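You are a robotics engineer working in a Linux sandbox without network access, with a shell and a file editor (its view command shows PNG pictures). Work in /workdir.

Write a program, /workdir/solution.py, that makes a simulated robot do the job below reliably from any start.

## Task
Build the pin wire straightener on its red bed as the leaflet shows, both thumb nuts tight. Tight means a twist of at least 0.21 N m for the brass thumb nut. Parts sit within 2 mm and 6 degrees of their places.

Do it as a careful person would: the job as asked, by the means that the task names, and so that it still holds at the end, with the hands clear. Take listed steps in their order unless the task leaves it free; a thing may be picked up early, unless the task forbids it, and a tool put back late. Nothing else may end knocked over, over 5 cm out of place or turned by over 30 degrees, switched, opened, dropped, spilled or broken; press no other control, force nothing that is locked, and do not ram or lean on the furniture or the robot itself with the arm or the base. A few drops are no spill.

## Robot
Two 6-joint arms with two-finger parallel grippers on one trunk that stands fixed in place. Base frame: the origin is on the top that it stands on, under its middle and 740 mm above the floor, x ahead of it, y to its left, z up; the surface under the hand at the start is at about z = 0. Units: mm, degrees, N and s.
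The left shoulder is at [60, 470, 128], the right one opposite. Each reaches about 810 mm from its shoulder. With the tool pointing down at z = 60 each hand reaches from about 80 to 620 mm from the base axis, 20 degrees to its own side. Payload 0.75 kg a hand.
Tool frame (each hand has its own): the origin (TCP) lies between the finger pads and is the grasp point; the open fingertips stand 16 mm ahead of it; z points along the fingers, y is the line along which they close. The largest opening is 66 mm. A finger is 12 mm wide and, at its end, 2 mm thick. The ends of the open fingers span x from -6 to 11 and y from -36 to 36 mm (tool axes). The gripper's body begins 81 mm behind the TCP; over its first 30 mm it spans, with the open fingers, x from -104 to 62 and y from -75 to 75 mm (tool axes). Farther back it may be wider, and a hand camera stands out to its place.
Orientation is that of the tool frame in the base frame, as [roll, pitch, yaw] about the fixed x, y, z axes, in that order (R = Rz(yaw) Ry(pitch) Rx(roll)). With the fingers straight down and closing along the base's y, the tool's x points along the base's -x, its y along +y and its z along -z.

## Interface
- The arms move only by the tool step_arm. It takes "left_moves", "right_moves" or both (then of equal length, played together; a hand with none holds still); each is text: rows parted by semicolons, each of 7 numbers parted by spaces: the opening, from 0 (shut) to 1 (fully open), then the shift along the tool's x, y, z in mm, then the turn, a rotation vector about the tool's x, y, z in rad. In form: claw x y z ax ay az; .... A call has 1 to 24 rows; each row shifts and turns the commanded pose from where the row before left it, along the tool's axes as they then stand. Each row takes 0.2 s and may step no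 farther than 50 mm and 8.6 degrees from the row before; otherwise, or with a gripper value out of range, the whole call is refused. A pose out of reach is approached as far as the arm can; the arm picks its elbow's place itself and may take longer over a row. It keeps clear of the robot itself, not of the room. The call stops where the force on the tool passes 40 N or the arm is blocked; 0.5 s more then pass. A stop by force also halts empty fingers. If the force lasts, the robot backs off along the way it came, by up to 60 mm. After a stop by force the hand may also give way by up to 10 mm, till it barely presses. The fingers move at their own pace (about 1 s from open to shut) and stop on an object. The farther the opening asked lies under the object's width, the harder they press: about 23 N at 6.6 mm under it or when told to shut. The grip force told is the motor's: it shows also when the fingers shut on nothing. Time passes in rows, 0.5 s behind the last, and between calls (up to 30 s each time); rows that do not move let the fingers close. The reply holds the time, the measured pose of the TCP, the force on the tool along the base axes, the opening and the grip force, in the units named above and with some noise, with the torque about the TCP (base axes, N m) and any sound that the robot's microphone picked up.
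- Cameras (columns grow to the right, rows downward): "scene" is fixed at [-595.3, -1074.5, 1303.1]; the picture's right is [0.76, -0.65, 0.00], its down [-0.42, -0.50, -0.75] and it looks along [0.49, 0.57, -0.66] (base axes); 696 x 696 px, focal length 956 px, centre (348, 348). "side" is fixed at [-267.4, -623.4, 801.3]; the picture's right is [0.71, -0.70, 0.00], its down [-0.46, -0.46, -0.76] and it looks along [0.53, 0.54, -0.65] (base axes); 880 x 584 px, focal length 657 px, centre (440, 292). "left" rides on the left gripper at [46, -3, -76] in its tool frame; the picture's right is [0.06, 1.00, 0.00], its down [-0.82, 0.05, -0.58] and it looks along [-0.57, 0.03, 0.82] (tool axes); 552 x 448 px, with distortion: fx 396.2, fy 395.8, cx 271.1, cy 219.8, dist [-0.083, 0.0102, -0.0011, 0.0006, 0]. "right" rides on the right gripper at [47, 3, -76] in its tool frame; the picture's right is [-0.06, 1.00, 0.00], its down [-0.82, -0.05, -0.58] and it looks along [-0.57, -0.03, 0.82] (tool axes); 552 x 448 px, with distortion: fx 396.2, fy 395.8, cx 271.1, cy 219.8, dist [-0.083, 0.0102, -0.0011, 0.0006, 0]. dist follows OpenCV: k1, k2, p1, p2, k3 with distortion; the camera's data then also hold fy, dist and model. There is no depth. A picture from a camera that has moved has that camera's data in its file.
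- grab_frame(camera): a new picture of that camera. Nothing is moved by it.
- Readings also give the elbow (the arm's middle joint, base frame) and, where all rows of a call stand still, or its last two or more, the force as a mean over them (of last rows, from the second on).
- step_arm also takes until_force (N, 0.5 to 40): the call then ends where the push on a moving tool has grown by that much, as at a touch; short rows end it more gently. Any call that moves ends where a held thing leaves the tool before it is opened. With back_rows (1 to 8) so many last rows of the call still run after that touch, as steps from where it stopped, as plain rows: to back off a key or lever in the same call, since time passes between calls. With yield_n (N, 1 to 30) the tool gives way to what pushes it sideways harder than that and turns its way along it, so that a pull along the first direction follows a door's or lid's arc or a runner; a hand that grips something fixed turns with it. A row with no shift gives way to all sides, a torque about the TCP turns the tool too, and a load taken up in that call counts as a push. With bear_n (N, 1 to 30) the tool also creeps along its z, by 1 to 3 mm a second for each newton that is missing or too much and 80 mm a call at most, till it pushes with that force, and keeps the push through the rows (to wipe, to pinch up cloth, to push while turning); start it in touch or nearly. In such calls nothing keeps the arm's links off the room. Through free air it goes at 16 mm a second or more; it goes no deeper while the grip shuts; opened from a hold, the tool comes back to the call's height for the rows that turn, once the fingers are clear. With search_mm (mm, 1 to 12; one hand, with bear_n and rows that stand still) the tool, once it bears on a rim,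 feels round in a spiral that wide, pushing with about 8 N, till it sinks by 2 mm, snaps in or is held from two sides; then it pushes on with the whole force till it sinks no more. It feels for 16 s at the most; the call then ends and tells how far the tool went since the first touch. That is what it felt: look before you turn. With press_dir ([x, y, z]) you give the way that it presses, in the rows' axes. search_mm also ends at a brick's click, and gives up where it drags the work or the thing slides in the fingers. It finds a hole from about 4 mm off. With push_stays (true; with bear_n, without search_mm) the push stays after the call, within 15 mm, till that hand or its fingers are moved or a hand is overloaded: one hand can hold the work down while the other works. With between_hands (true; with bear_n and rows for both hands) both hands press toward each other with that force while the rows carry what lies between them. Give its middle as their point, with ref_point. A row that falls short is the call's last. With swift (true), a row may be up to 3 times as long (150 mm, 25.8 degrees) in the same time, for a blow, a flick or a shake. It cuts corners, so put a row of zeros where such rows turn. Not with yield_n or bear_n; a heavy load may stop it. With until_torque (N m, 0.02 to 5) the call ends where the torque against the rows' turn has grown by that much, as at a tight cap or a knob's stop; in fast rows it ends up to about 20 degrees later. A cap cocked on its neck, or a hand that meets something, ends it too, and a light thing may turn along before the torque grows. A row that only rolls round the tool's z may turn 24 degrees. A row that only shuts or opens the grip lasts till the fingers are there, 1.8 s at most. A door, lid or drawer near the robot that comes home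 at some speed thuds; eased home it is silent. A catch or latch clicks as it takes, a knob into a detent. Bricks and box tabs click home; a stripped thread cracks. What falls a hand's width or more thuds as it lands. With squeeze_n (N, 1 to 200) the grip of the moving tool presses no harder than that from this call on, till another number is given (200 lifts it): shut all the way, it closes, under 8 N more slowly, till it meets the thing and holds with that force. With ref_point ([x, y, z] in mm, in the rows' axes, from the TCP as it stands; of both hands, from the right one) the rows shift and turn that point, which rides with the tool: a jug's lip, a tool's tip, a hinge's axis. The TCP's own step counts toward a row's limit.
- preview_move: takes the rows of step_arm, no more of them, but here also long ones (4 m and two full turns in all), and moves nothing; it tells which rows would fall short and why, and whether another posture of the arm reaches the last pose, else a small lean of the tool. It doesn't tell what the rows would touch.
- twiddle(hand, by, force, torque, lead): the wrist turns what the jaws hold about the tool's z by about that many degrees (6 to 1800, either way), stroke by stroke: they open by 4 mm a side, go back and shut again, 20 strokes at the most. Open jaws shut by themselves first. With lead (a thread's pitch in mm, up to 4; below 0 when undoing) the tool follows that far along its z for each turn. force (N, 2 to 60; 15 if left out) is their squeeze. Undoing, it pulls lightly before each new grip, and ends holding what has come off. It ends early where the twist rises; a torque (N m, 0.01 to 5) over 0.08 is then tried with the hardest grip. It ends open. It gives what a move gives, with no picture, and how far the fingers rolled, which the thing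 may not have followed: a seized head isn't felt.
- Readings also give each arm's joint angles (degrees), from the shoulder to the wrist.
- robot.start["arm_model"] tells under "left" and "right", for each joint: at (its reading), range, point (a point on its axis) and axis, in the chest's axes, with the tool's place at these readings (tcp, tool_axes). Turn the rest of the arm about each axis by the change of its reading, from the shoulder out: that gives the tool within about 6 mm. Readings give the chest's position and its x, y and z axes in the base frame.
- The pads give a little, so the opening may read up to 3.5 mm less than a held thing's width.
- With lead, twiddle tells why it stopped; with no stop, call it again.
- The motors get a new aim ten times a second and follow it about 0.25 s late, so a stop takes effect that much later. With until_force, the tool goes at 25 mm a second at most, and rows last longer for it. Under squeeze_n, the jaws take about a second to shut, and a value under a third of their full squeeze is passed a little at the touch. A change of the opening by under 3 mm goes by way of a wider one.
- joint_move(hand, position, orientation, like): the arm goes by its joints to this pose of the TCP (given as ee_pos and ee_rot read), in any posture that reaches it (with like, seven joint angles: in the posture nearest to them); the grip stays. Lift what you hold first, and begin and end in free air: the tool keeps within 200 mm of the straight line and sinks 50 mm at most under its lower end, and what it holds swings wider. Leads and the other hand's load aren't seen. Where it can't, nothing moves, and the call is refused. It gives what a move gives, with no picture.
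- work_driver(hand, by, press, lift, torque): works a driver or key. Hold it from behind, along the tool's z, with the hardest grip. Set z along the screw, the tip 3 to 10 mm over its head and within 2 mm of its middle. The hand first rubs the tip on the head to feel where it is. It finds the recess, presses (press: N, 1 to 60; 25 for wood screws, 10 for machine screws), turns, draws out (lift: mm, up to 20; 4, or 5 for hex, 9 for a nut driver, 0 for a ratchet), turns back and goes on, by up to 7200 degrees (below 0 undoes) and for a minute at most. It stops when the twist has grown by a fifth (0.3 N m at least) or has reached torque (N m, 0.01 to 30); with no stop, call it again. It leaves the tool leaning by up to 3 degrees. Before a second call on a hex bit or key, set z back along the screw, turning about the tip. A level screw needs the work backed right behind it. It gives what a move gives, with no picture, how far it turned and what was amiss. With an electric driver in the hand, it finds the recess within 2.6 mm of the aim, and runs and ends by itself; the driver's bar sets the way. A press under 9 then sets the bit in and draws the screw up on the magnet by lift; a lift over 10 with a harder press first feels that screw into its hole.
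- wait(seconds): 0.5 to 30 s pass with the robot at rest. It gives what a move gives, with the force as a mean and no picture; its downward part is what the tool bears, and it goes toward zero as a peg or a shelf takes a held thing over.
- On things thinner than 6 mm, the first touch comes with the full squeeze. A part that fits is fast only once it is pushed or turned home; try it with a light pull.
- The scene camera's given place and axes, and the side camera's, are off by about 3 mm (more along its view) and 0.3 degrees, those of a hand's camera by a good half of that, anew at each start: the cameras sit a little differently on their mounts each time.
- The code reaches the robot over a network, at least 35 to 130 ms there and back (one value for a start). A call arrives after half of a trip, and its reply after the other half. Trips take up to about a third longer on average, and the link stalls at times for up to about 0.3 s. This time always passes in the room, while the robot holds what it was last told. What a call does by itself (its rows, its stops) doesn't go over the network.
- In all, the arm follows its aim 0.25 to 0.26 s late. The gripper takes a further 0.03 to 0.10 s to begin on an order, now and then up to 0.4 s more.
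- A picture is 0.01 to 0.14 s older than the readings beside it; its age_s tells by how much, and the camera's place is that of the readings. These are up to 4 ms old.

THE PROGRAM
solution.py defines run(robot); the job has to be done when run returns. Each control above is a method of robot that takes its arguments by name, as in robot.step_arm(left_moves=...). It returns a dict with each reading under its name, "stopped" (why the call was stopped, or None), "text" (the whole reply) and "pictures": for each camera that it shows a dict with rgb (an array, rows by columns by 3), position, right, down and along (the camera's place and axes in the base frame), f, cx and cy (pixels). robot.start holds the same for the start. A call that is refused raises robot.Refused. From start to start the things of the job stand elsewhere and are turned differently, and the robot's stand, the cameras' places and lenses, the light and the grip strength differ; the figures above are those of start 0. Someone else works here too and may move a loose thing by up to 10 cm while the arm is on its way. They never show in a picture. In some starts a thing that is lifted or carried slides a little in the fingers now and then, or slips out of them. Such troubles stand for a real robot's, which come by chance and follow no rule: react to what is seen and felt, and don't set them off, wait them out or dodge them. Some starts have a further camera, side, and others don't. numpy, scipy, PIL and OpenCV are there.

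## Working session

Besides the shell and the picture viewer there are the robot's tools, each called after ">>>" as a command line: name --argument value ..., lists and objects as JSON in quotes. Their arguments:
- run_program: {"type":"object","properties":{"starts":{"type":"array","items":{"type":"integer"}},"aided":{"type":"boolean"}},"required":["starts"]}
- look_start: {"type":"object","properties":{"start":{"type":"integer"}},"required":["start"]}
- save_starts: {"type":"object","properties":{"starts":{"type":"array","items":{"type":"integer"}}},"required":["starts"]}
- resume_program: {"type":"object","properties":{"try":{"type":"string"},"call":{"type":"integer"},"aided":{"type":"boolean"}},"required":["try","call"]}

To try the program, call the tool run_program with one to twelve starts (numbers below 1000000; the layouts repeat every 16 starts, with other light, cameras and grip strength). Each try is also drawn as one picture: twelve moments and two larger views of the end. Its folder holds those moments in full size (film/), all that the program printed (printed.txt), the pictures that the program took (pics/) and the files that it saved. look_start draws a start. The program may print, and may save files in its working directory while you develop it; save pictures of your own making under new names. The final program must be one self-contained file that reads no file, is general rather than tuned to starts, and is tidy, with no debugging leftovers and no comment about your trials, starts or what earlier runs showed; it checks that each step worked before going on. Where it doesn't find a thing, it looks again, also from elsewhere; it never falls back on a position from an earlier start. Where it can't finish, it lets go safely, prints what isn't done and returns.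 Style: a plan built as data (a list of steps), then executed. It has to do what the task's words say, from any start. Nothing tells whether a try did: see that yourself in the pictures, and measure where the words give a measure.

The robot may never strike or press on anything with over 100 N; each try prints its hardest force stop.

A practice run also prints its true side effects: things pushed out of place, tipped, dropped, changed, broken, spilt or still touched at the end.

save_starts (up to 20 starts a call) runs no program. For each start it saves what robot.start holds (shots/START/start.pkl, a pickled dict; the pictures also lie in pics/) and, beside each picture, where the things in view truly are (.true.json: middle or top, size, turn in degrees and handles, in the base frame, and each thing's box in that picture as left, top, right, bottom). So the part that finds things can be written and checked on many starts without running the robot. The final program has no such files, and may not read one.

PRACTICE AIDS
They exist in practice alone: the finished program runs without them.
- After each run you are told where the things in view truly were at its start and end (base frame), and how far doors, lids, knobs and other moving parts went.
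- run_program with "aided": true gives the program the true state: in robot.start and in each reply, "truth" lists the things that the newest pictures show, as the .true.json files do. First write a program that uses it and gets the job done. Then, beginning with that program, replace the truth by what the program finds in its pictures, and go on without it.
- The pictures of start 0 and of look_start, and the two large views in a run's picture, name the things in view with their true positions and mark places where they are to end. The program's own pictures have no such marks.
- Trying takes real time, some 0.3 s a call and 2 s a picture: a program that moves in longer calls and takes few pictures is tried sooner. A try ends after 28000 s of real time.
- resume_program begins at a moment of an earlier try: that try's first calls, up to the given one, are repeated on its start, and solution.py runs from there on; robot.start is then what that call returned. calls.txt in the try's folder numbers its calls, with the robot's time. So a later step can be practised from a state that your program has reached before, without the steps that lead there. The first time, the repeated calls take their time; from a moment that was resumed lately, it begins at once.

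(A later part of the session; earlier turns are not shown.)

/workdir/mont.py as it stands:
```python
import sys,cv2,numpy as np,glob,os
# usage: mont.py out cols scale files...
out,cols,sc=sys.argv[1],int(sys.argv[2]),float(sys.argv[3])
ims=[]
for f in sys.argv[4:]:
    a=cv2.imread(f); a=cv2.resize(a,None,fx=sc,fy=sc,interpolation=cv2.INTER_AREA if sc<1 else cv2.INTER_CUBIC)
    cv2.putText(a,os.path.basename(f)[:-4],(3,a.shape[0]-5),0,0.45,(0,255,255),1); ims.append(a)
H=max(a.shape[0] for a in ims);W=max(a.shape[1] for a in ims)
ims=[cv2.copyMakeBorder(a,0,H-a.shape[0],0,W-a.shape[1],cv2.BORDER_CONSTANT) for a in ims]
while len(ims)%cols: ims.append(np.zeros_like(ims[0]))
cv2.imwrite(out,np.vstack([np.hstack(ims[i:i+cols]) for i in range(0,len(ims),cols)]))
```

View /workdir/v/m.png

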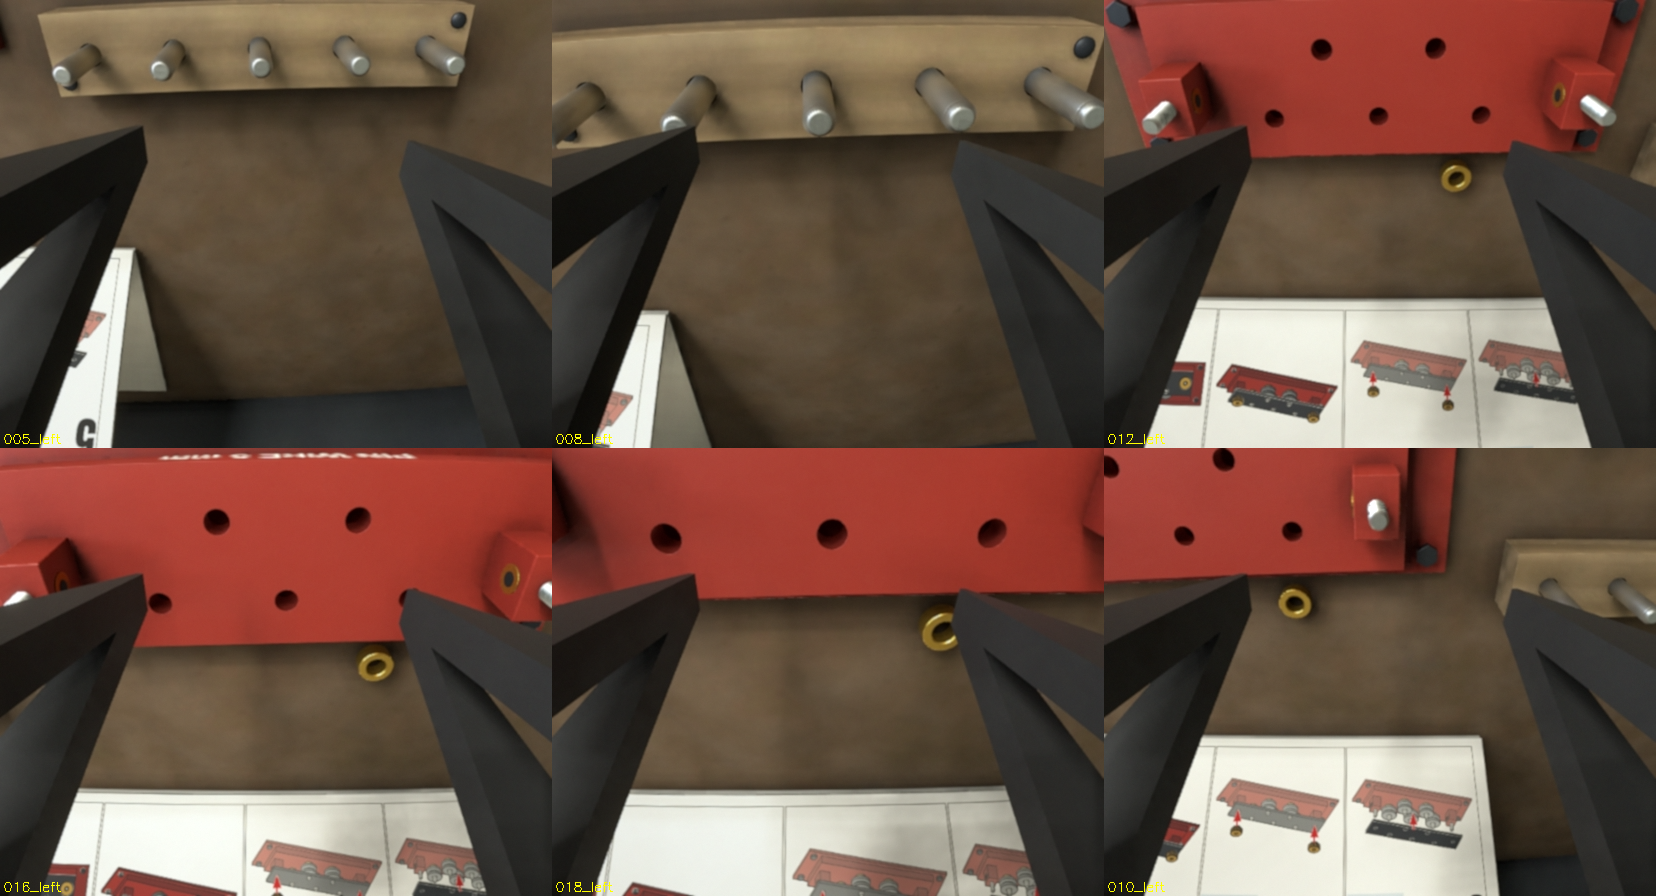

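View /workdir/v/m2.png

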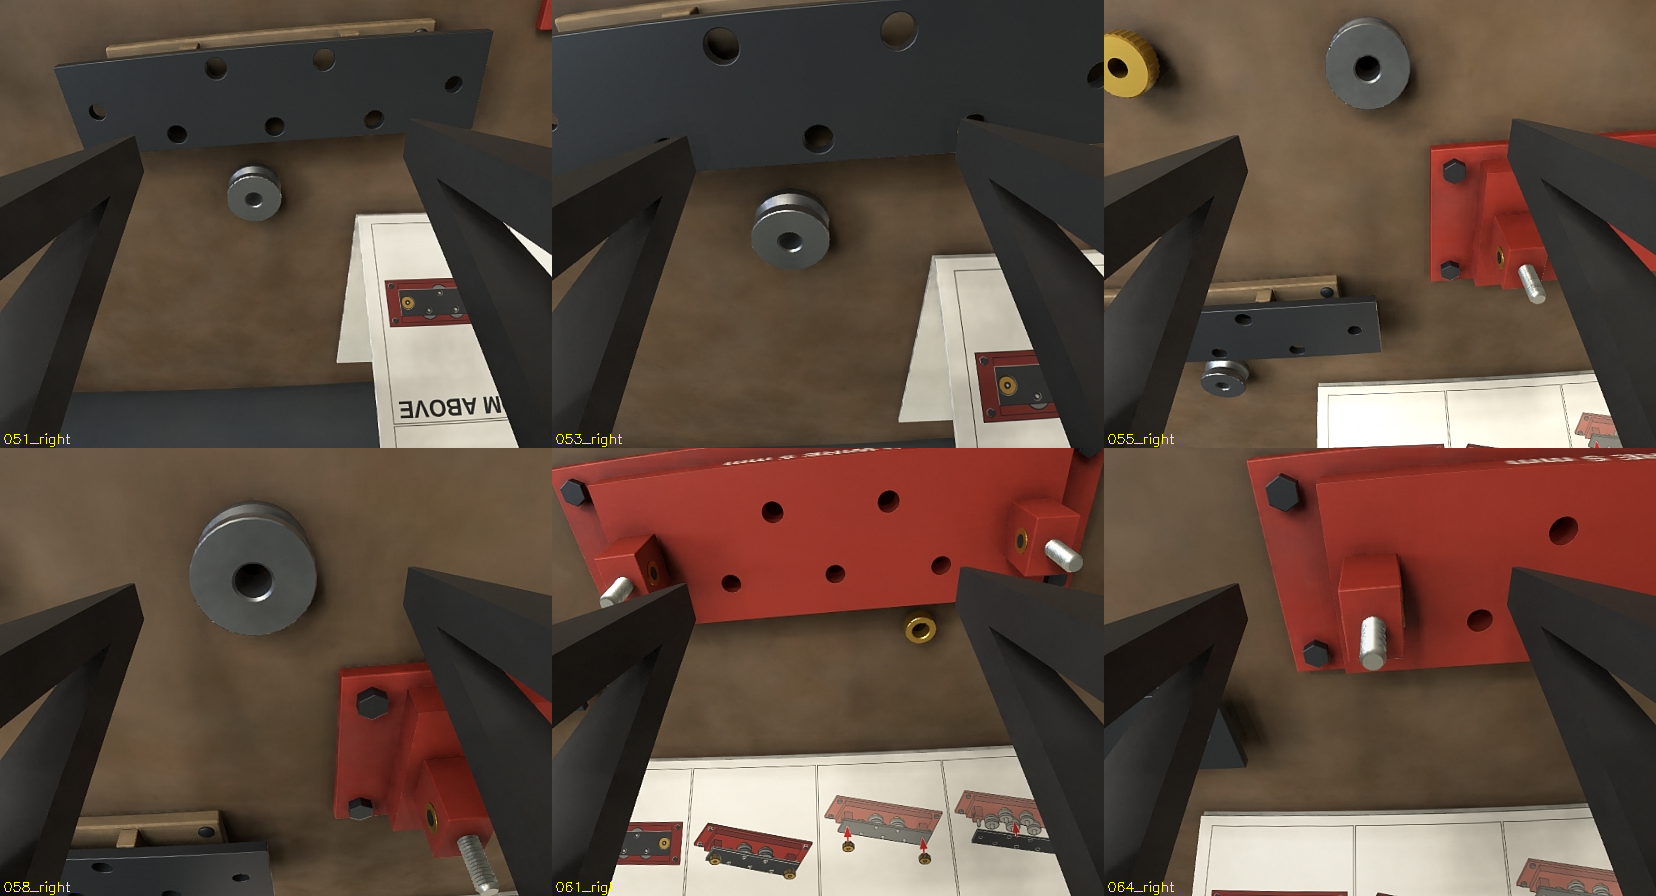

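```bash
cd /workdir; cat > kin0.py <<'EOF'
import numpy as np,pickle
from scipy.spatial.transform import Rotation as Rot
def rot(v): return Rot.from_rotvec(v).as_matrix()
class Kin:
    def __init__(s,start,h):
        m=start['arm_model'][h]; k=[0,1,3,4,5,6]
        s.q0=np.radians(m['at'])[k]; s.pt=np.array(m['point'])[k]+start['chest position']; s.ax=np.array(m['axis'])[k]
        s.ax/=np.linalg.norm(s.ax,axis=1)[:,None]
        s.p=np.array(m['tcp'])+start['chest position']; s.R=np.array(m['tool_axes']).T
    def fk(s,q):
        R=np.eye(3);t=np.zeros(3);P=[];A=[]
        for i in range(6):
            P.append(R@s.pt[i]+t);A.append(R@s.ax[i])
            Ri=rot(s.ax[i]*(q[i]-s.q0[i])); t=t+R@(s.pt[i]-Ri@s.pt[i]); R=R@Ri
        p=R@s.p+t
        P=np.array(P);A=np.array(A)
        return p,R@s.R,np.vstack([np.cross(A,p-P).T,A.T]),P
    def ik(s,p,R,q):
        q=q.copy()
        for i in range(30):
            a,B,J,_=s.fk(q); e=np.r_[p-a,Rot.from_matrix(R@B.T).as_rotvec()]
            q+=np.linalg.solve(J,e)
            if np.abs(e).max()<1e-7:break
        return q
EOF
python3 -c "
from kin0 import *
np.set_printoptions(precision=2,suppress=True,linewidth=160)
st=pickle.load(open('shots/0/start.pkl','rb')); log=pickle.load(open('runs/002_start0/log.pkl','rb'))
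K={h:Kin(st,h) for h in ('left','right')}
for h in K:
    p,R,J,P=K[h].fk(np.zeros(6)); print(h,p,R,P,J[3:].T,sep='\n')
for e in log:
    if e[0]!='go':continue
    _,h,p,R,r=e; q=np.radians(r[h+'_joint angles'])[[0,1,3,4,5,6]]
    pm=np.array(r[h+'_ee_pos']);Rm=Rot.from_euler('xyz',r[h+'_ee_rot'],degrees=True).as_matrix()
    qm=K[h].ik(pm,Rm,q); qc=K[h].ik(p,R,q)
    print(h[0],p,np.degrees(qc),np.degrees(qm-qc),np.abs(np.degrees(qm-q)).max().round(2))
"
```

```text
left
[119.32 470.06 927.61]
[[ 1.  0. -0.]
 [-0.  1. -0.]
 [ 0.  0.  1.]]
[[ 59.7  470.1   79.9 ]
 [ 59.7  470.1  127.9 ]
 [119.3  470.13 427.94]
 [119.36 470.06 627.92]
 [119.33 470.07 727.89]
 [119.34 470.13 832.6 ]]
[[ 0.  0. -1.]
 [ 0.  1.  0.]
 [ 0.  1.  0.]
 [-0. -0. -1.]
 [-0.  1.  0.]
 [-0.  0. -1.]]
right
[ 119.09 -469.92  927.77]
[[ 1. -0. -0.]
 [ 0.  1. -0.]
 [ 0.  0.  1.]]
[[  59.7  -469.9    79.9 ]
 [  59.7  -469.9   127.9 ]
 [ 119.24 -469.91  427.97]
 [ 119.27 -469.87  627.93]
 [ 119.23 -469.95  727.96]
 [ 119.25 -469.92  832.76]]
[[ 0.  0.  1.]
 [-0.  1.  0.]
 [-0.  1. -0.]
 [-0. -0.  1.]
 [ 0.  1. -0.]
 [-0. -0.  1.]]
l [287.2 304.7 334. ] [ 36.04 -11.01  81.55  -0.02 110.27  35.98] [0. 0. 0. 0. 0. 0.] 0.15
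l [287.2 304.7 334. ] [ 36.04 -11.01  81.55  -0.02 110.27  35.98] [ 0.   -0.01  0.03  0.   -0.02  0.  ] 0.13
l [287.2 304.7 334. ] [ 36.04 -11.01  81.55  -0.02 110.27  35.98] [-0.06 -0.04  0.06  0.09 -0.08 -0.03] 0.12
l [330. 290. 150.] [ 33.66  -4.42 110.26   0.03  74.19  33.61] [ 0.06 -0.4  -0.5   0.06  0.26 -0.15] 0.09
l [330. 290.  90.] [ 33.66  -0.16 117.63   0.03  62.56  33.6 ] [ 0.05 -0.51 -0.28  0.06  0.15 -0.18] 0.15
l [280. 100. 150.] [59.22 15.03 85.04  0.04 79.95 59.17] [ 0.02 -0.35  0.72 -0.14 -0.34 -0.16] 0.06
l [260.   0. 150.] [66.91 32.39 57.54  0.04 90.09 66.86] [ 0.03 -0.27  0.79 -0.3  -0.32 -0.26] 0.07
l [260.   0. 150.] [66.91 32.39 57.54  0.04 90.09 66.86] [ 0.03 -0.17  0.54 -0.26 -0.26 -0.27] 0.06
l [260.   0. 100.] [66.91 33.32 65.53  0.05 81.17 66.86] [-0.01 -0.23 -0.26 -0.29  0.15 -0.17] 0.05
l [300.   0.  80.] [62.91 38.04 61.11  0.04 80.86 62.86] [-0.09 -0.24  0.72 -0.28  0.05  0.05] 0.07
l [300.   1.  80.] [62.86 37.83 61.5   0.04 80.69 62.81] [-0.06 -0.01  0.32 -0.28 -0.   -0.01] 0.11
l [300.   2.  80.] [62.81 37.61 61.87  0.04 80.53 62.76] [-0.03  0.28 -0.16 -0.23  0.11  0.01] 0.13
l [300.   3.  80.] [62.76 37.4  62.25  0.04 80.36 62.71] [ 0.06  0.43 -0.43 -0.27  0.09  0.11] 0.08
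l [300.   4.  80.] [62.71 37.19 62.62  0.04 80.2  62.66] [ 0.1   0.74 -0.6  -0.23  0.3   0.04] 0.18
l [300.   6.  80.] [62.61 36.77 63.36  0.04 79.88 62.56] [ 0.19  1.17 -0.64 -0.24  0.36  0.04] 0.27
l [300.   8.  80.] [62.51 36.36 64.09  0.04 79.56 62.46] [ 0.28  1.46 -0.35 -0.29  0.09  0.13] 0.05
l [300.   7.  80.] [62.56 36.57 63.73  0.04 79.72 62.51] [ 0.22  1.24  0.05 -0.29 -0.08  0.07] 0.06
l [300.   6.  80.] [62.61 36.77 63.36  0.04 79.88 62.56] [ 0.17  1.02  0.39 -0.29 -0.21  0.02] 0.05
l [300.   5.  80.] [62.66 36.98 63.    0.04 80.04 62.61] [ 0.12  0.83  0.67 -0.29 -0.3  -0.03] 0.13
l [300.   4.  80.] [62.71 37.19 62.62  0.04 80.2  62.66] [ 0.07  0.64  0.46 -0.29 -0.12 -0.08] 0.12
l [300.   2.  80.] [62.81 37.61 61.87  0.04 80.53 62.76] [-0.05  0.15  0.5  -0.23 -0.21 -0.21] 0.07
l [300.   0.  80.] [62.91 38.04 61.11  0.04 80.86 62.86] [-0.04 -0.28  0.75 -0.27 -0.39 -0.1 ] 0.08
l [301.   0.  80.] [62.82 38.15 60.92  0.04 80.95 62.77] [ 0.05 -0.26  0.69 -0.27 -0.35 -0.  ] 0.09
l [302.   0.  80.] [62.72 38.26 60.72  0.04 81.04 62.67] [ 0.17 -0.24  0.67 -0.32 -0.26  0.12] 0.11
l [303.   0.  80.] [62.62 38.38 60.52  0.04 81.12 62.57] [ 0.24 -0.18  0.61 -0.32 -0.26  0.09] 0.08
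l [304.   0.  80.] [62.53 38.49 60.32  0.04 81.21 62.48] [ 0.29 -0.2   0.72 -0.32 -0.35  0.14] 0.08
l [306.   0.  80.] [62.34 38.72 59.91  0.04 81.39 62.29] [ 0.31 -0.17  0.57 -0.32 -0.23  0.16] 0.08
l [308.   0.  80.] [62.15 38.95 59.5   0.04 81.57 62.1 ] [ 0.24 -0.08  0.42 -0.32 -0.16  0.09] 0.19
l [307.   0.  80.] [62.24 38.83 59.7   0.04 81.48 62.19] [ 0.15  0.06  0.17 -0.32 -0.05 -0.  ] 0.22
l [306.   0.  80.] [62.34 38.72 59.91  0.04 81.39 62.29] [ 0.05  0.17 -0.03 -0.32  0.04 -0.1 ] 0.13
l [305.   0.  80.] [62.43 38.6  60.11  0.04 81.3  62.38] [-0.04  0.28 -0.24 -0.32  0.13 -0.2 ] 0.13
l [304.   0.  80.] [62.53 38.49 60.32  0.04 81.21 62.48] [-0.14  0.4  -0.43 -0.32  0.2  -0.19] 0.11
l [302.   0.  80.] [62.72 38.26 60.72  0.04 81.04 62.67] [-0.04  0.57 -0.28 -0.32  0.11 -0.09] 0.07
l [300.   0.  80.] [62.91 38.04 61.11  0.04 80.86 62.86] [-0.06  0.91 -0.35 -0.28  0.19 -0.12] 0.15
l [300.   0. 160.] [62.91 37.37 46.98  0.04 95.67 62.87] [ 0.    1.09  0.34 -0.29 -0.   -0.12] 0.08
l [280. 300. 200.] [ 37.65 -14.93 111.32   0.03  83.64  37.61] [ 0.16  0.57 -0.47 -0.14 -0.11  0.08] 0.09
r [ 320. -280.  160.] [ 36.11  -5.38 109.36   0.03  76.07  36.06] [-0.07 -0.23 -0.18 -0.51  0.4  -0.24] 0.05
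r [ 350. -280.   80.] [ 33.19   4.51 113.86   0.03  61.67  33.13] [ 0.17 -0.39 -0.42 -0.59  0.56  0.24] 0.12
r [ 185. -158.  120.] [ 68.11  -0.57 111.82   0.05  68.77  68.05] [ 0.05  0.02  0.69 -0.78 -0.25  0.34] 0.07
r [ 185. -158.   50.] [ 68.11   5.77 118.9    0.06  55.35  68.04] [ 0.09  0.15 -0.27 -0.92  0.14  0.51] 0.09
r [ 185. -158.  150.] [ 68.11  -2.36 107.9    0.05  74.48  68.06] [-0.02  1.13  0.94 -0.94 -0.6   0.46] 0.08
r [260.   0. 150.] [66.91 32.35 57.61  0.05 90.07 66.87] [ 0.44 -0.01  1.02 -0.99 -0.45  0.56] 0.13
r [260. -90. 100.] [62.2  17.21 91.68  0.05 71.13 62.14] [ 0.23  1.78 -0.51 -0.97  0.29  0.75] 0.13
```

```bash
cd /workdir; cat > solution.py <<'EOF'
import numpy as np, pickle, os, time
from scipy.spatial.transform import Rotation as Rot
def pose(r,h):
    return np.array(r[h+'_ee_pos'],float), Rot.from_euler('xyz',r[h+'_ee_rot'],degrees=True).as_matrix()
DOWN=np.diag([-1.,1,-1])
def ori(yaw,lean,side=0):
    return Rot.from_euler('z',yaw,degrees=True).as_matrix()@Rot.from_euler('yx',[-lean,side],degrees=True).as_matrix()@DOWN
def run(robot):
    log=[('start',robot.start)]
    cmd={h:pose(robot.start,h) for h in('left','right')}
    def go(h,p,R=DOWN,g=1.0,step=35):
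        p=np.array(p,float); p0,R0=cmd[h]
        rv=Rot.from_matrix(R0.T@R).as_rotvec()
        n=int(max(1,np.ceil(np.linalg.norm(p-p0)/step),np.ceil(np.linalg.norm(rv)/0.13)))
        rows=[];Rc=R0
        for i in range(n):
            d=Rc.T@(p-p0)/n
            rows.append(f"{g} "+" ".join(f"{v:.5f}" for v in [*d,*(rv/n)]))
            Rc=Rc@Rot.from_rotvec(rv/n).as_matrix()
        rows+=[f"{g} 0 0 0 0 0 0"]*2
        for i in range(0,len(rows),24):
            r=robot.step_arm(**{h+'_moves':';'.join(rows[i:i+24])})
        cmd[h]=(p,R)
        q,Q=pose(r,h)
        print(h,r['time'],p.round(),'err',(q-p).round(1),np.degrees(Rot.from_matrix(Q@R.T).as_rotvec()).round(1),r['stopped'])
        log.append(('go',h,p,R,r))
        return r
    def snap(h):
        r=robot.grab_frame(camera=h); log.append(('pic',h,r)); return r
    print(robot.preview_move(left_moves='1 0 0 0 0 0 0')['text'])
    print(robot.preview_move(left_moves='1 -700 0 0 0 0 0')['text'])
    rng=np.random.default_rng(int(abs(robot.start['left_ee_pos'][0])*10))
    sc=robot.start['pictures']['scene']
    bed=np.array([283.,0,25]) if abs(robot.start['left_ee_pos'][0]-287.2)<1 else np.array([333.,0,25])
    for h,s in(('left',1),('right',-1)):
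        o='right' if h=='left' else 'left'
        go(o,[300,-s*470,230])
        go(h,[260,s*250,230])
        k=0
        while k<36:
            yaw=-s*rng.uniform(-20,110); lean=rng.uniform(-15,32); side=rng.uniform(-10,10)*(k%2)
            R=ori(yaw,lean,side)
            d=rng.uniform(150,380)
            ray=R@np.array([-np.sin(np.radians(a:=rng.uniform(14,28))),rng.uniform(-.1,.1),np.cos(np.radians(a))])
            cam=bed+[rng.uniform(-20,20),rng.uniform(-40,40),0]-ray*d
            p=cam-R@np.array([46,0,-76.])
            w=p-200*R[:,2]-[60,s*470,128]
            if p[2]<115 or p[2]>290 or p[0]>345 or p[0]<170 or np.linalg.norm(w)>585 or np.hypot(*w[:2])<200: continue
            k+=1
            go(h,p,R); snap(h)
        go(h,[280,s*250,230])
    r=robot.joint_move(hand='right',position=[300,-300,200],orientation=[180,0,180]); print(r['text'])
    pickle.dump(log,open('log.pkl','wb'))
EOF
```

```text
(no output)
```

>>> run_program --starts '[0,4,9]'

```text
start 0: the program ran to its end; ended at 204 s after 153 calls; force stops 0; side effects: none; picture: runs/003_start0/film.png
truly, at the start (base frame, mm): roller axle middle [330.0, 374.0, 34.0], turned -90.0 degrees; brass spacer middle [195.0, 316.0, 5.0], turned -106.0 degrees; grooved roller middle [185.0, -158.0, 9.0], turned -65.0 degrees; roller axle middle [330.0, 332.0, 34.0], turned -90.0 degrees; brass spacer middle [183.0, 76.0, 5.0], turned -138.0 degrees; grooved roller middle [421.0, -298.0, 9.0], turned 11.0 degrees; roller axle middle [330.0, 290.0, 34.0], turned -90.0 degrees; brass spacer middle [80.0, 233.0, 5.0], turned -74.0 degrees; grooved roller middle [98.0, -321.0, 9.0], turned 170.0 degrees; roller axle middle [330.0, 248.0, 34.0], turned -90.0 degrees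; brass spacer middle [271.0, 338.0, 5.0], turned 104.0 degrees; grooved roller middle [218.0, -348.0, 9.0], turned -75.0 degrees; roller axle middle [330.0, 206.0, 34.0], turned -90.0 degrees; brass spacer middle [345.0, 60.0, 5.0], turned -140.0 degrees; grooved roller middle [110.0, -16.0, 9.0], turned 1.0 degrees; black bridge plate middle [350.0, -280.0, 21.0], turned -90.0 degrees
truly, at the end (base frame, mm): roller axle middle [330.0, 374.0, 34.0], turned -90.0 degrees; brass spacer middle [195.0, 316.0, 5.0], turned -106.0 degrees; grooved roller middle [185.0, -158.0, 9.0], turned -65.0 degrees; roller axle middle [330.0, 332.0, 34.0], turned -90.0 degrees; brass spacer middle [183.0, 76.0, 5.0], turned -138.0 degrees; grooved roller middle [421.0, -298.0, 9.0], turned 11.0 degrees; roller axle middle [330.0, 290.0, 34.0], turned -90.0 degrees; brass spacer middle [80.0, 233.0, 5.0], turned -74.0 degrees; grooved roller middle [98.0, -321.0, 9.0], turned 170.0 degrees; roller axle middle [330.0, 248.0, 34.0], turned -90.0 degrees; brass spacer middle [271.0, 338.0, 5.0], turned 104.0 degrees; grooved roller middle [218.0, -348.0, 9.0], turned -75.0 degrees; roller axle middle [330.0, 206.0, 34.0], turned -90.0 degrees; brass spacer middle [345.0, 60.0, 5.0], turned -140.0 degrees; grooved roller middle [110.0, -16.0, 9.0], turned 1.0 degrees; black bridge plate middle [350.0, -280.0, 21.0], turned -90.0 degrees
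[  1.2   0.3 -15.3] [-2.2 -0.2 -0.4] None
right 147.3 [278. -61. 157.] err [-0.2 -2.3 -3.9] [-0.9 -0.5 -0.2] None
right 149.1 [ 275. -141.  198.] err [ 0.5  0.7 -8.6] [-1.4  0.1  0.3] None
right 151.8 [174. -54. 211.] err [ 0.3 -2.2 -5.3] [-0.8 -0.5  0.1] None
right 154.8 [ 276. -102.  274.] err [-0.7  0.3 -3.9] [-0.7 -0.4 -0.2] None
right 158.3 [238. -75. 206.] err [  3.6   0.6 -12.1] [-1.9 -0.1 -0.1] None
right 160.6 [254. -38. 138.] err [ 1.7 -2.6 -4.5] [-0.9 -0.2 -0.3] None
right 162.9 [263. -59. 161.] err [  1.4  -0.7 -11.8] [-1.8  0.1 -0.1] None
right 164.8 [267. -19. 153.] err [ 1.2 -4.  -5.1] [-0.7 -0.4  0. ] None
right 167.2 [ 272. -162.  238.] err [ 0.9  1.5 -7.6] [-0.9 -0.  -0.1] None
right 169.7 [261. -34. 193.] err [ 0.5 -0.8 -3.7] [-0.4 -0.4  0.1] None
right 172.0 [ 212. -113.  199.] err [ 2.1  0.9 -8.9] [-1.3 -0.3  0. ] None
right 174.6 [275. -73. 185.] err [-1.  -1.4 -4.5] [-0.8 -0.4 -0.3] None
right 177.1 [295. -62. 142.] err [  0.9  -0.5 -13.6] [-1.9  0.2  0.6] None
right 179.2 [270. -45. 217.] err [ 0.6 -0.7 -4.2] [-0.7 -0.5 -0.4] None
right 181.3 [ 200. -161.  269.] err [ 0.5  0.9 -6.8] [-1.3 -0.5  0. ] None
right 184.4 [212.  23. 155.] err [ 2.6 -1.9 -6.4] [-1.1 -0.6  0. ] None
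right 186.3 [221. -31. 176.] err [  1.7   1.9 -15.3] [-1.5 -0.6 -0.1] None
right 188.2 [233. -22. 144.] err [  1.8  -0.4 -13.1] [-1.6 -0.2  0. ] None
right 190.4 [186. -40. 173.] err [  2.6   0.2 -12.5] [-1.7 -0.3 -0.6] None
right 192.9 [312. -43. 173.] err [ 1.  -0.2 -5.3] [-0.7 -0.6 -0.3] None
right 195.8 [208.  18. 125.] err [ 2.4 -2.  -5.7] [-0.7 -0.6  0.3] None
right 198.3 [233. -41. 190.] err [  1.3  -0.6 -17.4] [-1.9 -0.2 -0.3] None
right 200.0 [224. -24. 127.] err [  2.8  -0.2 -14.5] [-1.8 -0.  -0.2] None
right 202.7 [ 280. -250.  230.] err [ 0.1  0.8 -9.8] [-1.3  0.1  0.2] None
time: 203.8
left_ee_pos: [301.1, 469.8, 228.2]
left_ee_rot: [-179.4, 0.0, -180.0]
left_contact_force: [-0.5, 0.5, 0.5]
left_ft_torque: [-0.03, -0.03, 0.01]
left_grip_width: 65.4
left_finger_force: 0.0
left_joint angles: [-0.4, -22.3, 0.0, 112.4, 0.6, 90.0, -0.5]
left_elbow: [0.2, 467.9, 427.9]
right_ee_pos: [300.2, -299.3, 194.6]
right_ee_rot: [-179.1, -0.8, 179.7]
right_contact_force: [2.4, 1.8, 0.6]
right_ft_torque: [-0.08, -0.01, 0.01]
right_grip_width: 66.0
right_finger_force: 0.0
right_joint angles: [35.6, -10.9, 0.0, 108.5, -0.3, 83.7, 35.9]
right_elbow: [62.7, -467.4, 433.4]
chest position: [-0.3, 0.1, 127.9]
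chest axes: [[1.0, 0.0, 0.0], [0.0, 1.0, 0.0], [0.0, 0.0, 1.0]]

start 4: the program ran to its end; ended at 195 s after 153 calls; force stops 0; side effects: none; picture: runs/003_start4/film.png
truly, at the start (base frame, mm): roller axle middle [380.0, 374.0, 34.0], turned -90.0 degrees; brass spacer middle [262.0, 135.0, 5.0], turned 112.0 degrees; grooved roller middle [336.0, -408.0, 9.0], turned -85.0 degrees; roller axle middle [380.0, 332.0, 34.0], turned -90.0 degrees; brass spacer middle [115.0, 186.0, 5.0], turned -49.0 degrees; grooved roller middle [241.0, -200.0, 9.0], turned -64.0 degrees; roller axle middle [380.0, 290.0, 34.0], turned -90.0 degrees; brass spacer middle [226.0, 221.0, 5.0], turned -137.0 degrees; grooved roller middle [112.0, -78.0, 9.0], turned -153.0 degrees; roller axle middle [380.0, 248.0, 34.0], turned -90.0 degrees; brass spacer middle [337.0, 230.0, 5.0], turned 16.0 degrees; grooved roller middle [249.0, 25.0, 9.0], turned 130.0 degrees; roller axle middle [380.0, 206.0, 34.0], turned -90.0 degrees; brass spacer middle [306.0, 291.0, 5.0], turned -134.0 degrees; grooved roller middle [314.0, -173.0, 9.0], turned 2.0 degrees; black bridge plate middle [400.0, -280.0, 21.0], turned -90.0 degrees
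truly, at the end (base frame, mm): roller axle middle [380.0, 374.0, 34.0], turned -90.0 degrees; brass spacer middle [262.0, 135.0, 5.0], turned 112.0 degrees; grooved roller middle [336.0, -408.0, 9.0], turned -85.0 degrees; roller axle middle [380.0, 332.0, 34.0], turned -90.0 degrees; brass spacer middle [115.0, 186.0, 5.0], turned -49.0 degrees; grooved roller middle [241.0, -200.0, 9.0], turned -64.0 degrees; roller axle middle [380.0, 290.0, 34.0], turned -90.0 degrees; brass spacer middle [226.0, 221.0, 5.0], turned -137.0 degrees; grooved roller middle [112.0, -78.0, 9.0], turned -153.0 degrees; roller axle middle [380.0, 248.0, 34.0], turned -90.0 degrees; brass spacer middle [337.0, 230.0, 5.0], turned 16.0 degrees; grooved roller middle [249.0, 25.0, 9.0], turned 130.0 degrees; roller axle middle [380.0, 206.0, 34.0], turned -90.0 degrees; brass spacer middle [306.0, 291.0, 5.0], turned -134.0 degrees; grooved roller middle [314.0, -173.0, 9.0], turned 2.0 degrees; black bridge plate middle [400.0, -280.0, 21.0], turned -90.0 degrees
. 222.] err [-0.1 -1.7 -4.7] [-1.1 -0.5 -0.1] None
right 137.4 [274. -95. 227.] err [  0.1   0.6 -10.7] [-1.6 -0.  -0.2] None
right 139.5 [295.   3. 173.] err [-0.9 -0.1 -6.6] [-1.  -0.9 -0.3] None
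right 141.8 [309. -54. 187.] err [  3.8   0.5 -14.3] [-1.5 -0.   0. ] None
right 144.3 [287. -75. 133.] err [ 4.4 -3.5 -9.5] [-1.6  0.1 -0.5] None
right 147.1 [ 305. -104.  197.] err [-1.  -3.9 -3.9] [-0.9 -0.4  0. ] None
right 149.4 [282. -72. 145.] err [ 2.9 -1.9  0.3] [-0.6 -0.6 -0.2] None
right 151.3 [ 232. -100.  272.] err [ 0.4 -3.9 -2.4] [-0.9 -0.5 -0.1] None
right 153.5 [ 277. -140.  132.] err [ 0.4 -1.1 -4.1] [-1.5 -0.2 -0.4] None
right 155.6 [282. -82. 169.] err [-0.1 -2.8 -2. ] [-1.  -0.2 -0.1] None
right 158.2 [174. -13. 196.] err [ 1.7 -3.6 -6.8] [-0.9 -0.6  0.3] None
right 161.3 [317. -41. 116.] err [ 2.9 -4.9 -4.9] [-0.9 -0.4 -0.3] None
right 163.1 [322. -50. 159.] err [  3.   -0.9 -14.2] [-1.8  0.2 -0.4] None
right 164.6 [329. -64. 119.] err [ 3.2 -1.5 -0.3] [-0.3 -0.7 -0.1] None
right 167.8 [273.  -7. 126.] err [ 3.1 -3.4 -4.1] [-1.3 -0.4 -0.1] None
right 170.4 [250. -61. 271.] err [  2.2   0.4 -14.7] [-2.3  0.2 -0.2] None
right 172.6 [235. -46. 247.] err [ 1.5 -2.  -3.3] [-1.2 -0.4  0. ] None
right 175.1 [ 230. -101.  154.] err [ 1.4 -1.3 -4.6] [-1.4 -0.3 -0.4] None
right 177.5 [310. -49. 180.] err [ 0.1 -2.6 -4.2] [-1.  -0.5 -0.1] None
right 180.4 [287. -52. 239.] err [  2.8  -0.1 -17.3] [-2.3  0.2 -0.1] None
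right 182.5 [ 265. -136.  157.] err [ 2.4  1.1 -6.9] [-1.4 -0.3 -0.4] None
right 184.7 [190. -89. 250.] err [ 1.4 -1.3 -4.4] [-1.2 -0.7 -0. ] None
right 187.0 [326. -23. 130.] err [ 4.  -2.3 -4.2] [-1.  -0.4 -0.5] None
right 190.3 [ 293. -170.  222.] err [ 1.   1.6 -5. ] [-1.2 -0.  -0.1] None
right 194.1 [ 280. -250.  230.] err [-0.6 -3.  -2.2] [-0.8 -0.3  0.2] None
time: 195.1
left_ee_pos: [302.4, 468.7, 228.5]
left_ee_rot: [-179.4, -0.5, -179.9]
left_contact_force: [0.7, 0.5, 0.5]
left_ft_torque: [-0.01, -0.01, 0.02]
left_grip_width: 65.9
left_finger_force: 0.0
left_joint angles: [-0.2, -21.7, 0.0, 111.8, 0.6, 90.5, -0.1]
left_elbow: [5.6, 469.9, 429.2]
right_ee_pos: [300.6, -299.5, 195.0]
right_ee_rot: [-179.0, -0.7, 180.0]
right_contact_force: [2.5, 2.1, 2.0]
right_ft_torque: [-0.07, 0.1, 0.0]
right_grip_width: 66.0
right_finger_force: 0.1
right_joint angles: [35.6, -11.0, 0.0, 108.5, -0.4, 83.6, 35.5]
right_elbow: [61.5, -471.8, 433.6]
chest position: [-0.0, 0.0, 128.0]
chest axes: [[1.0, 0.0, 0.0], [0.0, 1.0, 0.0], [0.0, 0.0, 1.0]]

start 9: the program ran to its end; ended at 202 s after 153 calls; force stops 0; side effects: none; picture: runs/003_start9/film.png
truly, at the start (base frame, mm): roller axle middle [380.0, 374.0, 34.0], turned -90.0 degrees; brass spacer middle [412.0, -33.0, 5.0], turned -149.0 degrees; grooved roller middle [206.0, -248.0, 9.0], turned 68.0 degrees; roller axle middle [380.0, 332.0, 34.0], turned -90.0 degrees; brass spacer middle [199.0, 289.0, 5.0], turned -108.0 degrees; grooved roller middle [239.0, -433.0, 9.0], turned 133.0 degrees; roller axle middle [380.0, 290.0, 34.0], turned -90.0 degrees; brass spacer middle [415.0, 66.0, 5.0], turned -134.0 degrees; grooved roller middle [196.0, -162.0, 9.0], turned -74.0 degrees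; roller axle middle [380.0, 248.0, 34.0], turned -90.0 degrees; brass spacer middle [247.0, 310.0, 5.0], turned -43.0 degrees; grooved roller middle [288.0, -151.0, 9.0], turned -151.0 degrees; roller axle middle [380.0, 206.0, 34.0], turned -90.0 degrees; brass spacer middle [162.0, 43.0, 5.0], turned -118.0 degrees; grooved roller middle [264.0, 21.0, 9.0], turned -54.0 degrees; black bridge plate middle [400.0, -280.0, 21.0], turned -90.0 degrees
truly, at the end (base frame, mm): roller axle middle [380.0, 374.0, 34.0], turned -90.0 degrees; brass spacer middle [412.0, -33.0, 5.0], turned -149.0 degrees; grooved roller middle [206.0, -248.0, 9.0], turned 68.0 degrees; roller axle middle [380.0, 332.0, 34.0], turned -90.0 degrees; brass spacer middle [199.0, 289.0, 5.0], turned -108.0 degrees; grooved roller middle [239.0, -433.0, 9.0], turned 133.0 degrees; roller axle middle [380.0, 290.0, 34.0], turned -90.0 degrees; brass spacer middle [415.0, 66.0, 5.0], turned -134.0 degrees; grooved roller middle [196.0, -162.0, 9.0], turned -74.0 degrees; roller axle middle [380.0, 248.0, 34.0], turned -90.0 degrees; brass spacer middle [247.0, 310.0, 5.0], turned -43.0 degrees; grooved roller middle [288.0, -151.0, 9.0], turned -151.0 degrees; roller axle middle [380.0, 206.0, 34.0], turned -90.0 degrees; brass spacer middle [162.0, 43.0, 5.0], turned -118.0 degrees; grooved roller middle [264.0, 21.0, 9.0], turned -54.0 degrees; black bridge plate middle [400.0, -280.0, 21.0], turned -90.0 degrees
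60. 218.] err [-0.9 -0.7 -2.1] [-0.9 -0.5 -0.2] None
right 140.6 [280. -42. 179.] err [ 0.6 -0.5  0.7] [-0.2 -0.4  0.2] None
right 142.2 [317. -55. 137.] err [ 1.   0.6 -5.7] [-1.1 -0.4 -0. ] None
right 144.0 [269.  -9. 202.] err [  0.4   3.7 -12.6] [-2.   0.2  0.1] None
right 145.8 [293. -86. 170.] err [ 2.1 -0.3 -9.9] [-1.5  0.1 -0.2] None
right 147.8 [291. -77. 217.] err [ -0.4  -2.3 -14.7] [-1.9  0.5  0.1] None
right 150.6 [ 331. -176.  168.] err [ 3.2  1.2 -0.4] [-0.4 -0.3 -0.3] None
right 152.9 [303. -52. 153.] err [-1.3 -3.7 -4. ] [-0.6 -0.3  0.2] None
right 155.1 [ 319. -206.  165.] err [ 0.6 -1.  -4.8] [-0.6 -0.2  0. ] None
right 157.3 [ 211. -105.  186.] err [-2.9 -3.5 -5.4] [-0.6 -0.5  0.2] None
right 159.8 [305. -19. 134.] err [ 1.5 -3.2 -2.3] [-1.  -0.5  0.3] None
right 162.0 [212. -43. 255.] err [  1.5   0.2 -12. ] [-1.9 -0.4 -0. ] None
right 165.6 [325. -30. 140.] err [-1.1 -2.2 -3.1] [-0.8 -0.4  0.1] None
right 169.0 [248. -56. 136.] err [  1.7  -0.4 -10.8] [-1.7 -0.2  0. ] None
right 171.4 [291. -17. 151.] err [-0.2 -2.7 -4. ] [-0.8 -0.3  0.1] None
right 174.6 [204.   9. 183.] err [ 0.9 -2.8 -4.6] [-1.  -0.5  0.3] None
right 178.0 [ 312. -143.  239.] err [-2.2 -2.7 -8.9] [-1.5  0.5 -0.2] None
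right 181.1 [260. -12. 190.] err [-0.1 -3.5 -3.1] [-0.6 -0.3  0.3] None
right 184.5 [317. -82. 149.] err [ 2.5 -0.5 -5.1] [-0.7 -0.2 -0.2] None
right 186.5 [ 295. -121.  159.] err [ 2.6 -0.4 -6.9] [-1.2 -0.  -0. ] None
right 189.1 [290. -39. 155.] err [ 1.6 -3.9 -3.1] [-0.7 -0.6  0. ] None
right 191.5 [239. -74. 153.] err [ 1.9 -0.4 -6.4] [-1.3 -0.3 -0.1] None
right 195.1 [323. -40. 168.] err [-0.7 -1.5 -3.7] [-0.8 -0.3 -0.1] None
right 197.3 [250. -79. 205.] err [ 1.6 -1.4 -7.8] [-1.4  0.1  0.2] None
right 200.7 [ 280. -250.  230.] err [-0.5 -1.4 -0.4] [-0.7 -0.2 -0.1] None
time: 201.7
left_ee_pos: [298.6, 470.1, 226.7]
left_ee_rot: [-179.5, -0.3, -179.7]
left_contact_force: [-0.1, -0.2, -1.1]
left_ft_torque: [0.01, 0.01, 0.03]
left_grip_width: 66.1
left_finger_force: 0.1
left_joint angles: [-0.5, -22.6, 0.0, 112.9, 0.5, 90.0, -0.3]
left_elbow: [1.6, 470.7, 427.0]
right_ee_pos: [300.6, -300.1, 194.8]
right_ee_rot: [-179.3, -0.9, -180.0]
right_contact_force: [3.1, 1.3, 0.5]
right_ft_torque: [-0.07, 0.04, 0.01]
right_grip_width: 66.2
right_finger_force: 0.1
right_joint angles: [35.2, -11.0, 0.0, 108.6, 0.0, 83.6, 35.1]
right_elbow: [61.2, -467.6, 435.8]
chest position: [-0.2, -0.1, 127.9]
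chest axes: [[1.0, 0.0, 0.0], [0.0, 1.0, 0.0], [0.0, 0.0, 1.0]]
```

```bash
cd /workdir; ls runs; head -30 runs/*_start4/printed.txt; tail -28 runs/*_start4/printed.txt
```

```text
002_start0
003_start0
003_start4
003_start9
every row is in reach
left hand would fall short: row 1 (row 1: joint 5 at its end (1 is at the shoulder); short by 556.0 mm and 0.0 degrees; no clear posture reaches the last pose from here)
right 1.9 [ 300. -470.  230.] err [ 1.5 -0.2 -0.1] [ 0.  -0.2  0.2] None
left 3.7 [260. 250. 230.] err [ 0.6  0.1 -1.7] [0.3 0.3 0.3] None
left 6.9 [327.  22. 144.] err [ 2.6  3.1 -2.1] [0.6 0.1 0.3] None
left 9.8 [176.  60. 197.] err [ 1.  -2.3 -6.1] [ 1.  -0.2 -0. ] None
left 12.4 [286.  78. 169.] err [-0.8  2.7 -2.3] [ 0.3 -0.   0.2] None
left 14.5 [342.  47. 133.] err [-0.9  3.2 -1.4] [ 0.4 -0.  -0. ] None
left 17.9 [288.  27. 163.] err [ 1.3  1.  -0.4] [ 0.4 -0.   0. ] None
left 19.6 [204.  33. 201.] err [ -0.5  -2.6 -11.6] [ 0.9 -0.2 -0.5] None
left 22.3 [261. 104. 171.] err [ 2.7 -0.7 -6.1] [1.  0.1 0.4] None
left 24.8 [198.  48. 200.] err [-0.2  1.9 -2.6] [ 0.5 -0.3  0.1] None
left 27.4 [277. 112. 225.] err [-1.  -1.1 -5.3] [ 1.  -0.   0.2] None
left 29.3 [317.   7. 147.] err [ 2.2  0.1 -1.2] [ 0.5 -0.2 -0. ] None
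left 31.0 [337.  65. 146.] err [ 0.1 -2.9 -7.1] [ 1.4  0.7 -0.2] None
left 33.0 [229. 118. 155.] err [ 4.2 -2.2 -4. ] [0.8 0.1 0.3] None
left 36.1 [297.   8. 145.] err [ 0.6  0.7 -1.2] [ 0.6 -0.2 -0.2] None
left 40.0 [342.  28. 131.] err [  1.1  -1.7 -12. ] [ 1.1  0.8 -0.1] None
left 43.0 [226.  64. 192.] err [ 1.8 -1.4 -3.8] [ 0.7 -0.  -0. ] None
left 45.7 [280. 193. 233.] err [-1.5  1.2 -6.7] [0.7 0.4 0.2] None
left 49.3 [305.  12. 129.] err [ 1.7  3.9 -0.4] [ 0.2 -0.3 -0.1] None
left 51.8 [296.  -3. 122.] err [  0.8   1.  -10.8] [1.3 0.3 0.3] None
left 53.6 [292.   0. 198.] err [ 1.   0.3 -1.4] [ 0.6 -0.1 -0.3] None
left 55.9 [238. -25. 141.] err [-0.9  1.7 -0.9] [ 0.4  0.1 -0. ] None
left 58.2 [283.  38. 172.] err [  2.6   0.2 -14.8] [1.7 0.5 0.3] None
left 60.4 [278.  87. 132.] err [ 0.5 -0.6 -7.4] [ 1.1  0.1 -0.1] None
left 62.3 [330.  90. 208.] err [ 0.3  1.3 -1.4] [0.1 0.4 0.1] None
left 64.4 [234. 135. 214.] err [ 1.6 -1.1 -4.3] [0.8 0.1 0.3] None
left 67.3 [201.   8. 233.] err [ 3.6 -0.6 -1.7] [ 0.5 -0.2  0.1] None
left 70.9 [308.  77. 145.] err [ 1.8 -0.7  2. ] [ 0.1 -0.1  0. ] None
right 172.6 [235. -46. 247.] err [ 1.5 -2.  -3.3] [-1.2 -0.4  0. ] None
right 175.1 [ 230. -101.  154.] err [ 1.4 -1.3 -4.6] [-1.4 -0.3 -0.4] None
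right 177.5 [310. -49. 180.] err [ 0.1 -2.6 -4.2] [-1.  -0.5 -0.1] None
right 180.4 [287. -52. 239.] err [  2.8  -0.1 -17.3] [-2.3  0.2 -0.1] None
right 182.5 [ 265. -136.  157.] err [ 2.4  1.1 -6.9] [-1.4 -0.3 -0.4] None
right 184.7 [190. -89. 250.] err [ 1.4 -1.3 -4.4] [-1.2 -0.7 -0. ] None
right 187.0 [326. -23. 130.] err [ 4.  -2.3 -4.2] [-1.  -0.4 -0.5] None
right 190.3 [ 293. -170.  222.] err [ 1.   1.6 -5. ] [-1.2 -0.  -0.1] None
right 194.1 [ 280. -250.  230.] err [-0.6 -3.  -2.2] [-0.8 -0.3  0.2] None
time: 195.1
left_ee_pos: [302.4, 468.7, 228.5]
left_ee_rot: [-179.4, -0.5, -179.9]
left_contact_force: [0.7, 0.5, 0.5]
left_ft_torque: [-0.01, -0.01, 0.02]
left_grip_width: 65.9
left_finger_force: 0.0
left_joint angles: [-0.2, -21.7, 0.0, 111.8, 0.6, 90.5, -0.1]
left_elbow: [5.6, 469.9, 429.2]
right_ee_pos: [300.6, -299.5, 195.0]
right_ee_rot: [-179.0, -0.7, 180.0]
right_contact_force: [2.5, 2.1, 2.0]
right_ft_torque: [-0.07, 0.1, 0.0]
right_grip_width: 66.0
right_finger_force: 0.1
right_joint angles: [35.6, -11.0, 0.0, 108.5, -0.4, 83.6, 35.5]
right_elbow: [61.5, -471.8, 433.6]
chest position: [-0.0, 0.0, 128.0]
chest axes: [[1.0, 0.0, 0.0], [0.0, 1.0, 0.0], [0.0, 0.0, 1.0]]
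```

```bash
cd /workdir; P=runs/003_start4/pics; f=($(ls $P/*_right.png)); g=($(ls $P/*_left.png)); python3 mont.py v/m.png 3 1 ${f[2]} ${f[9]} ${f[14]} ${g[3]} ${g[7]} ${g[12]}
```

```text
(no output)
```

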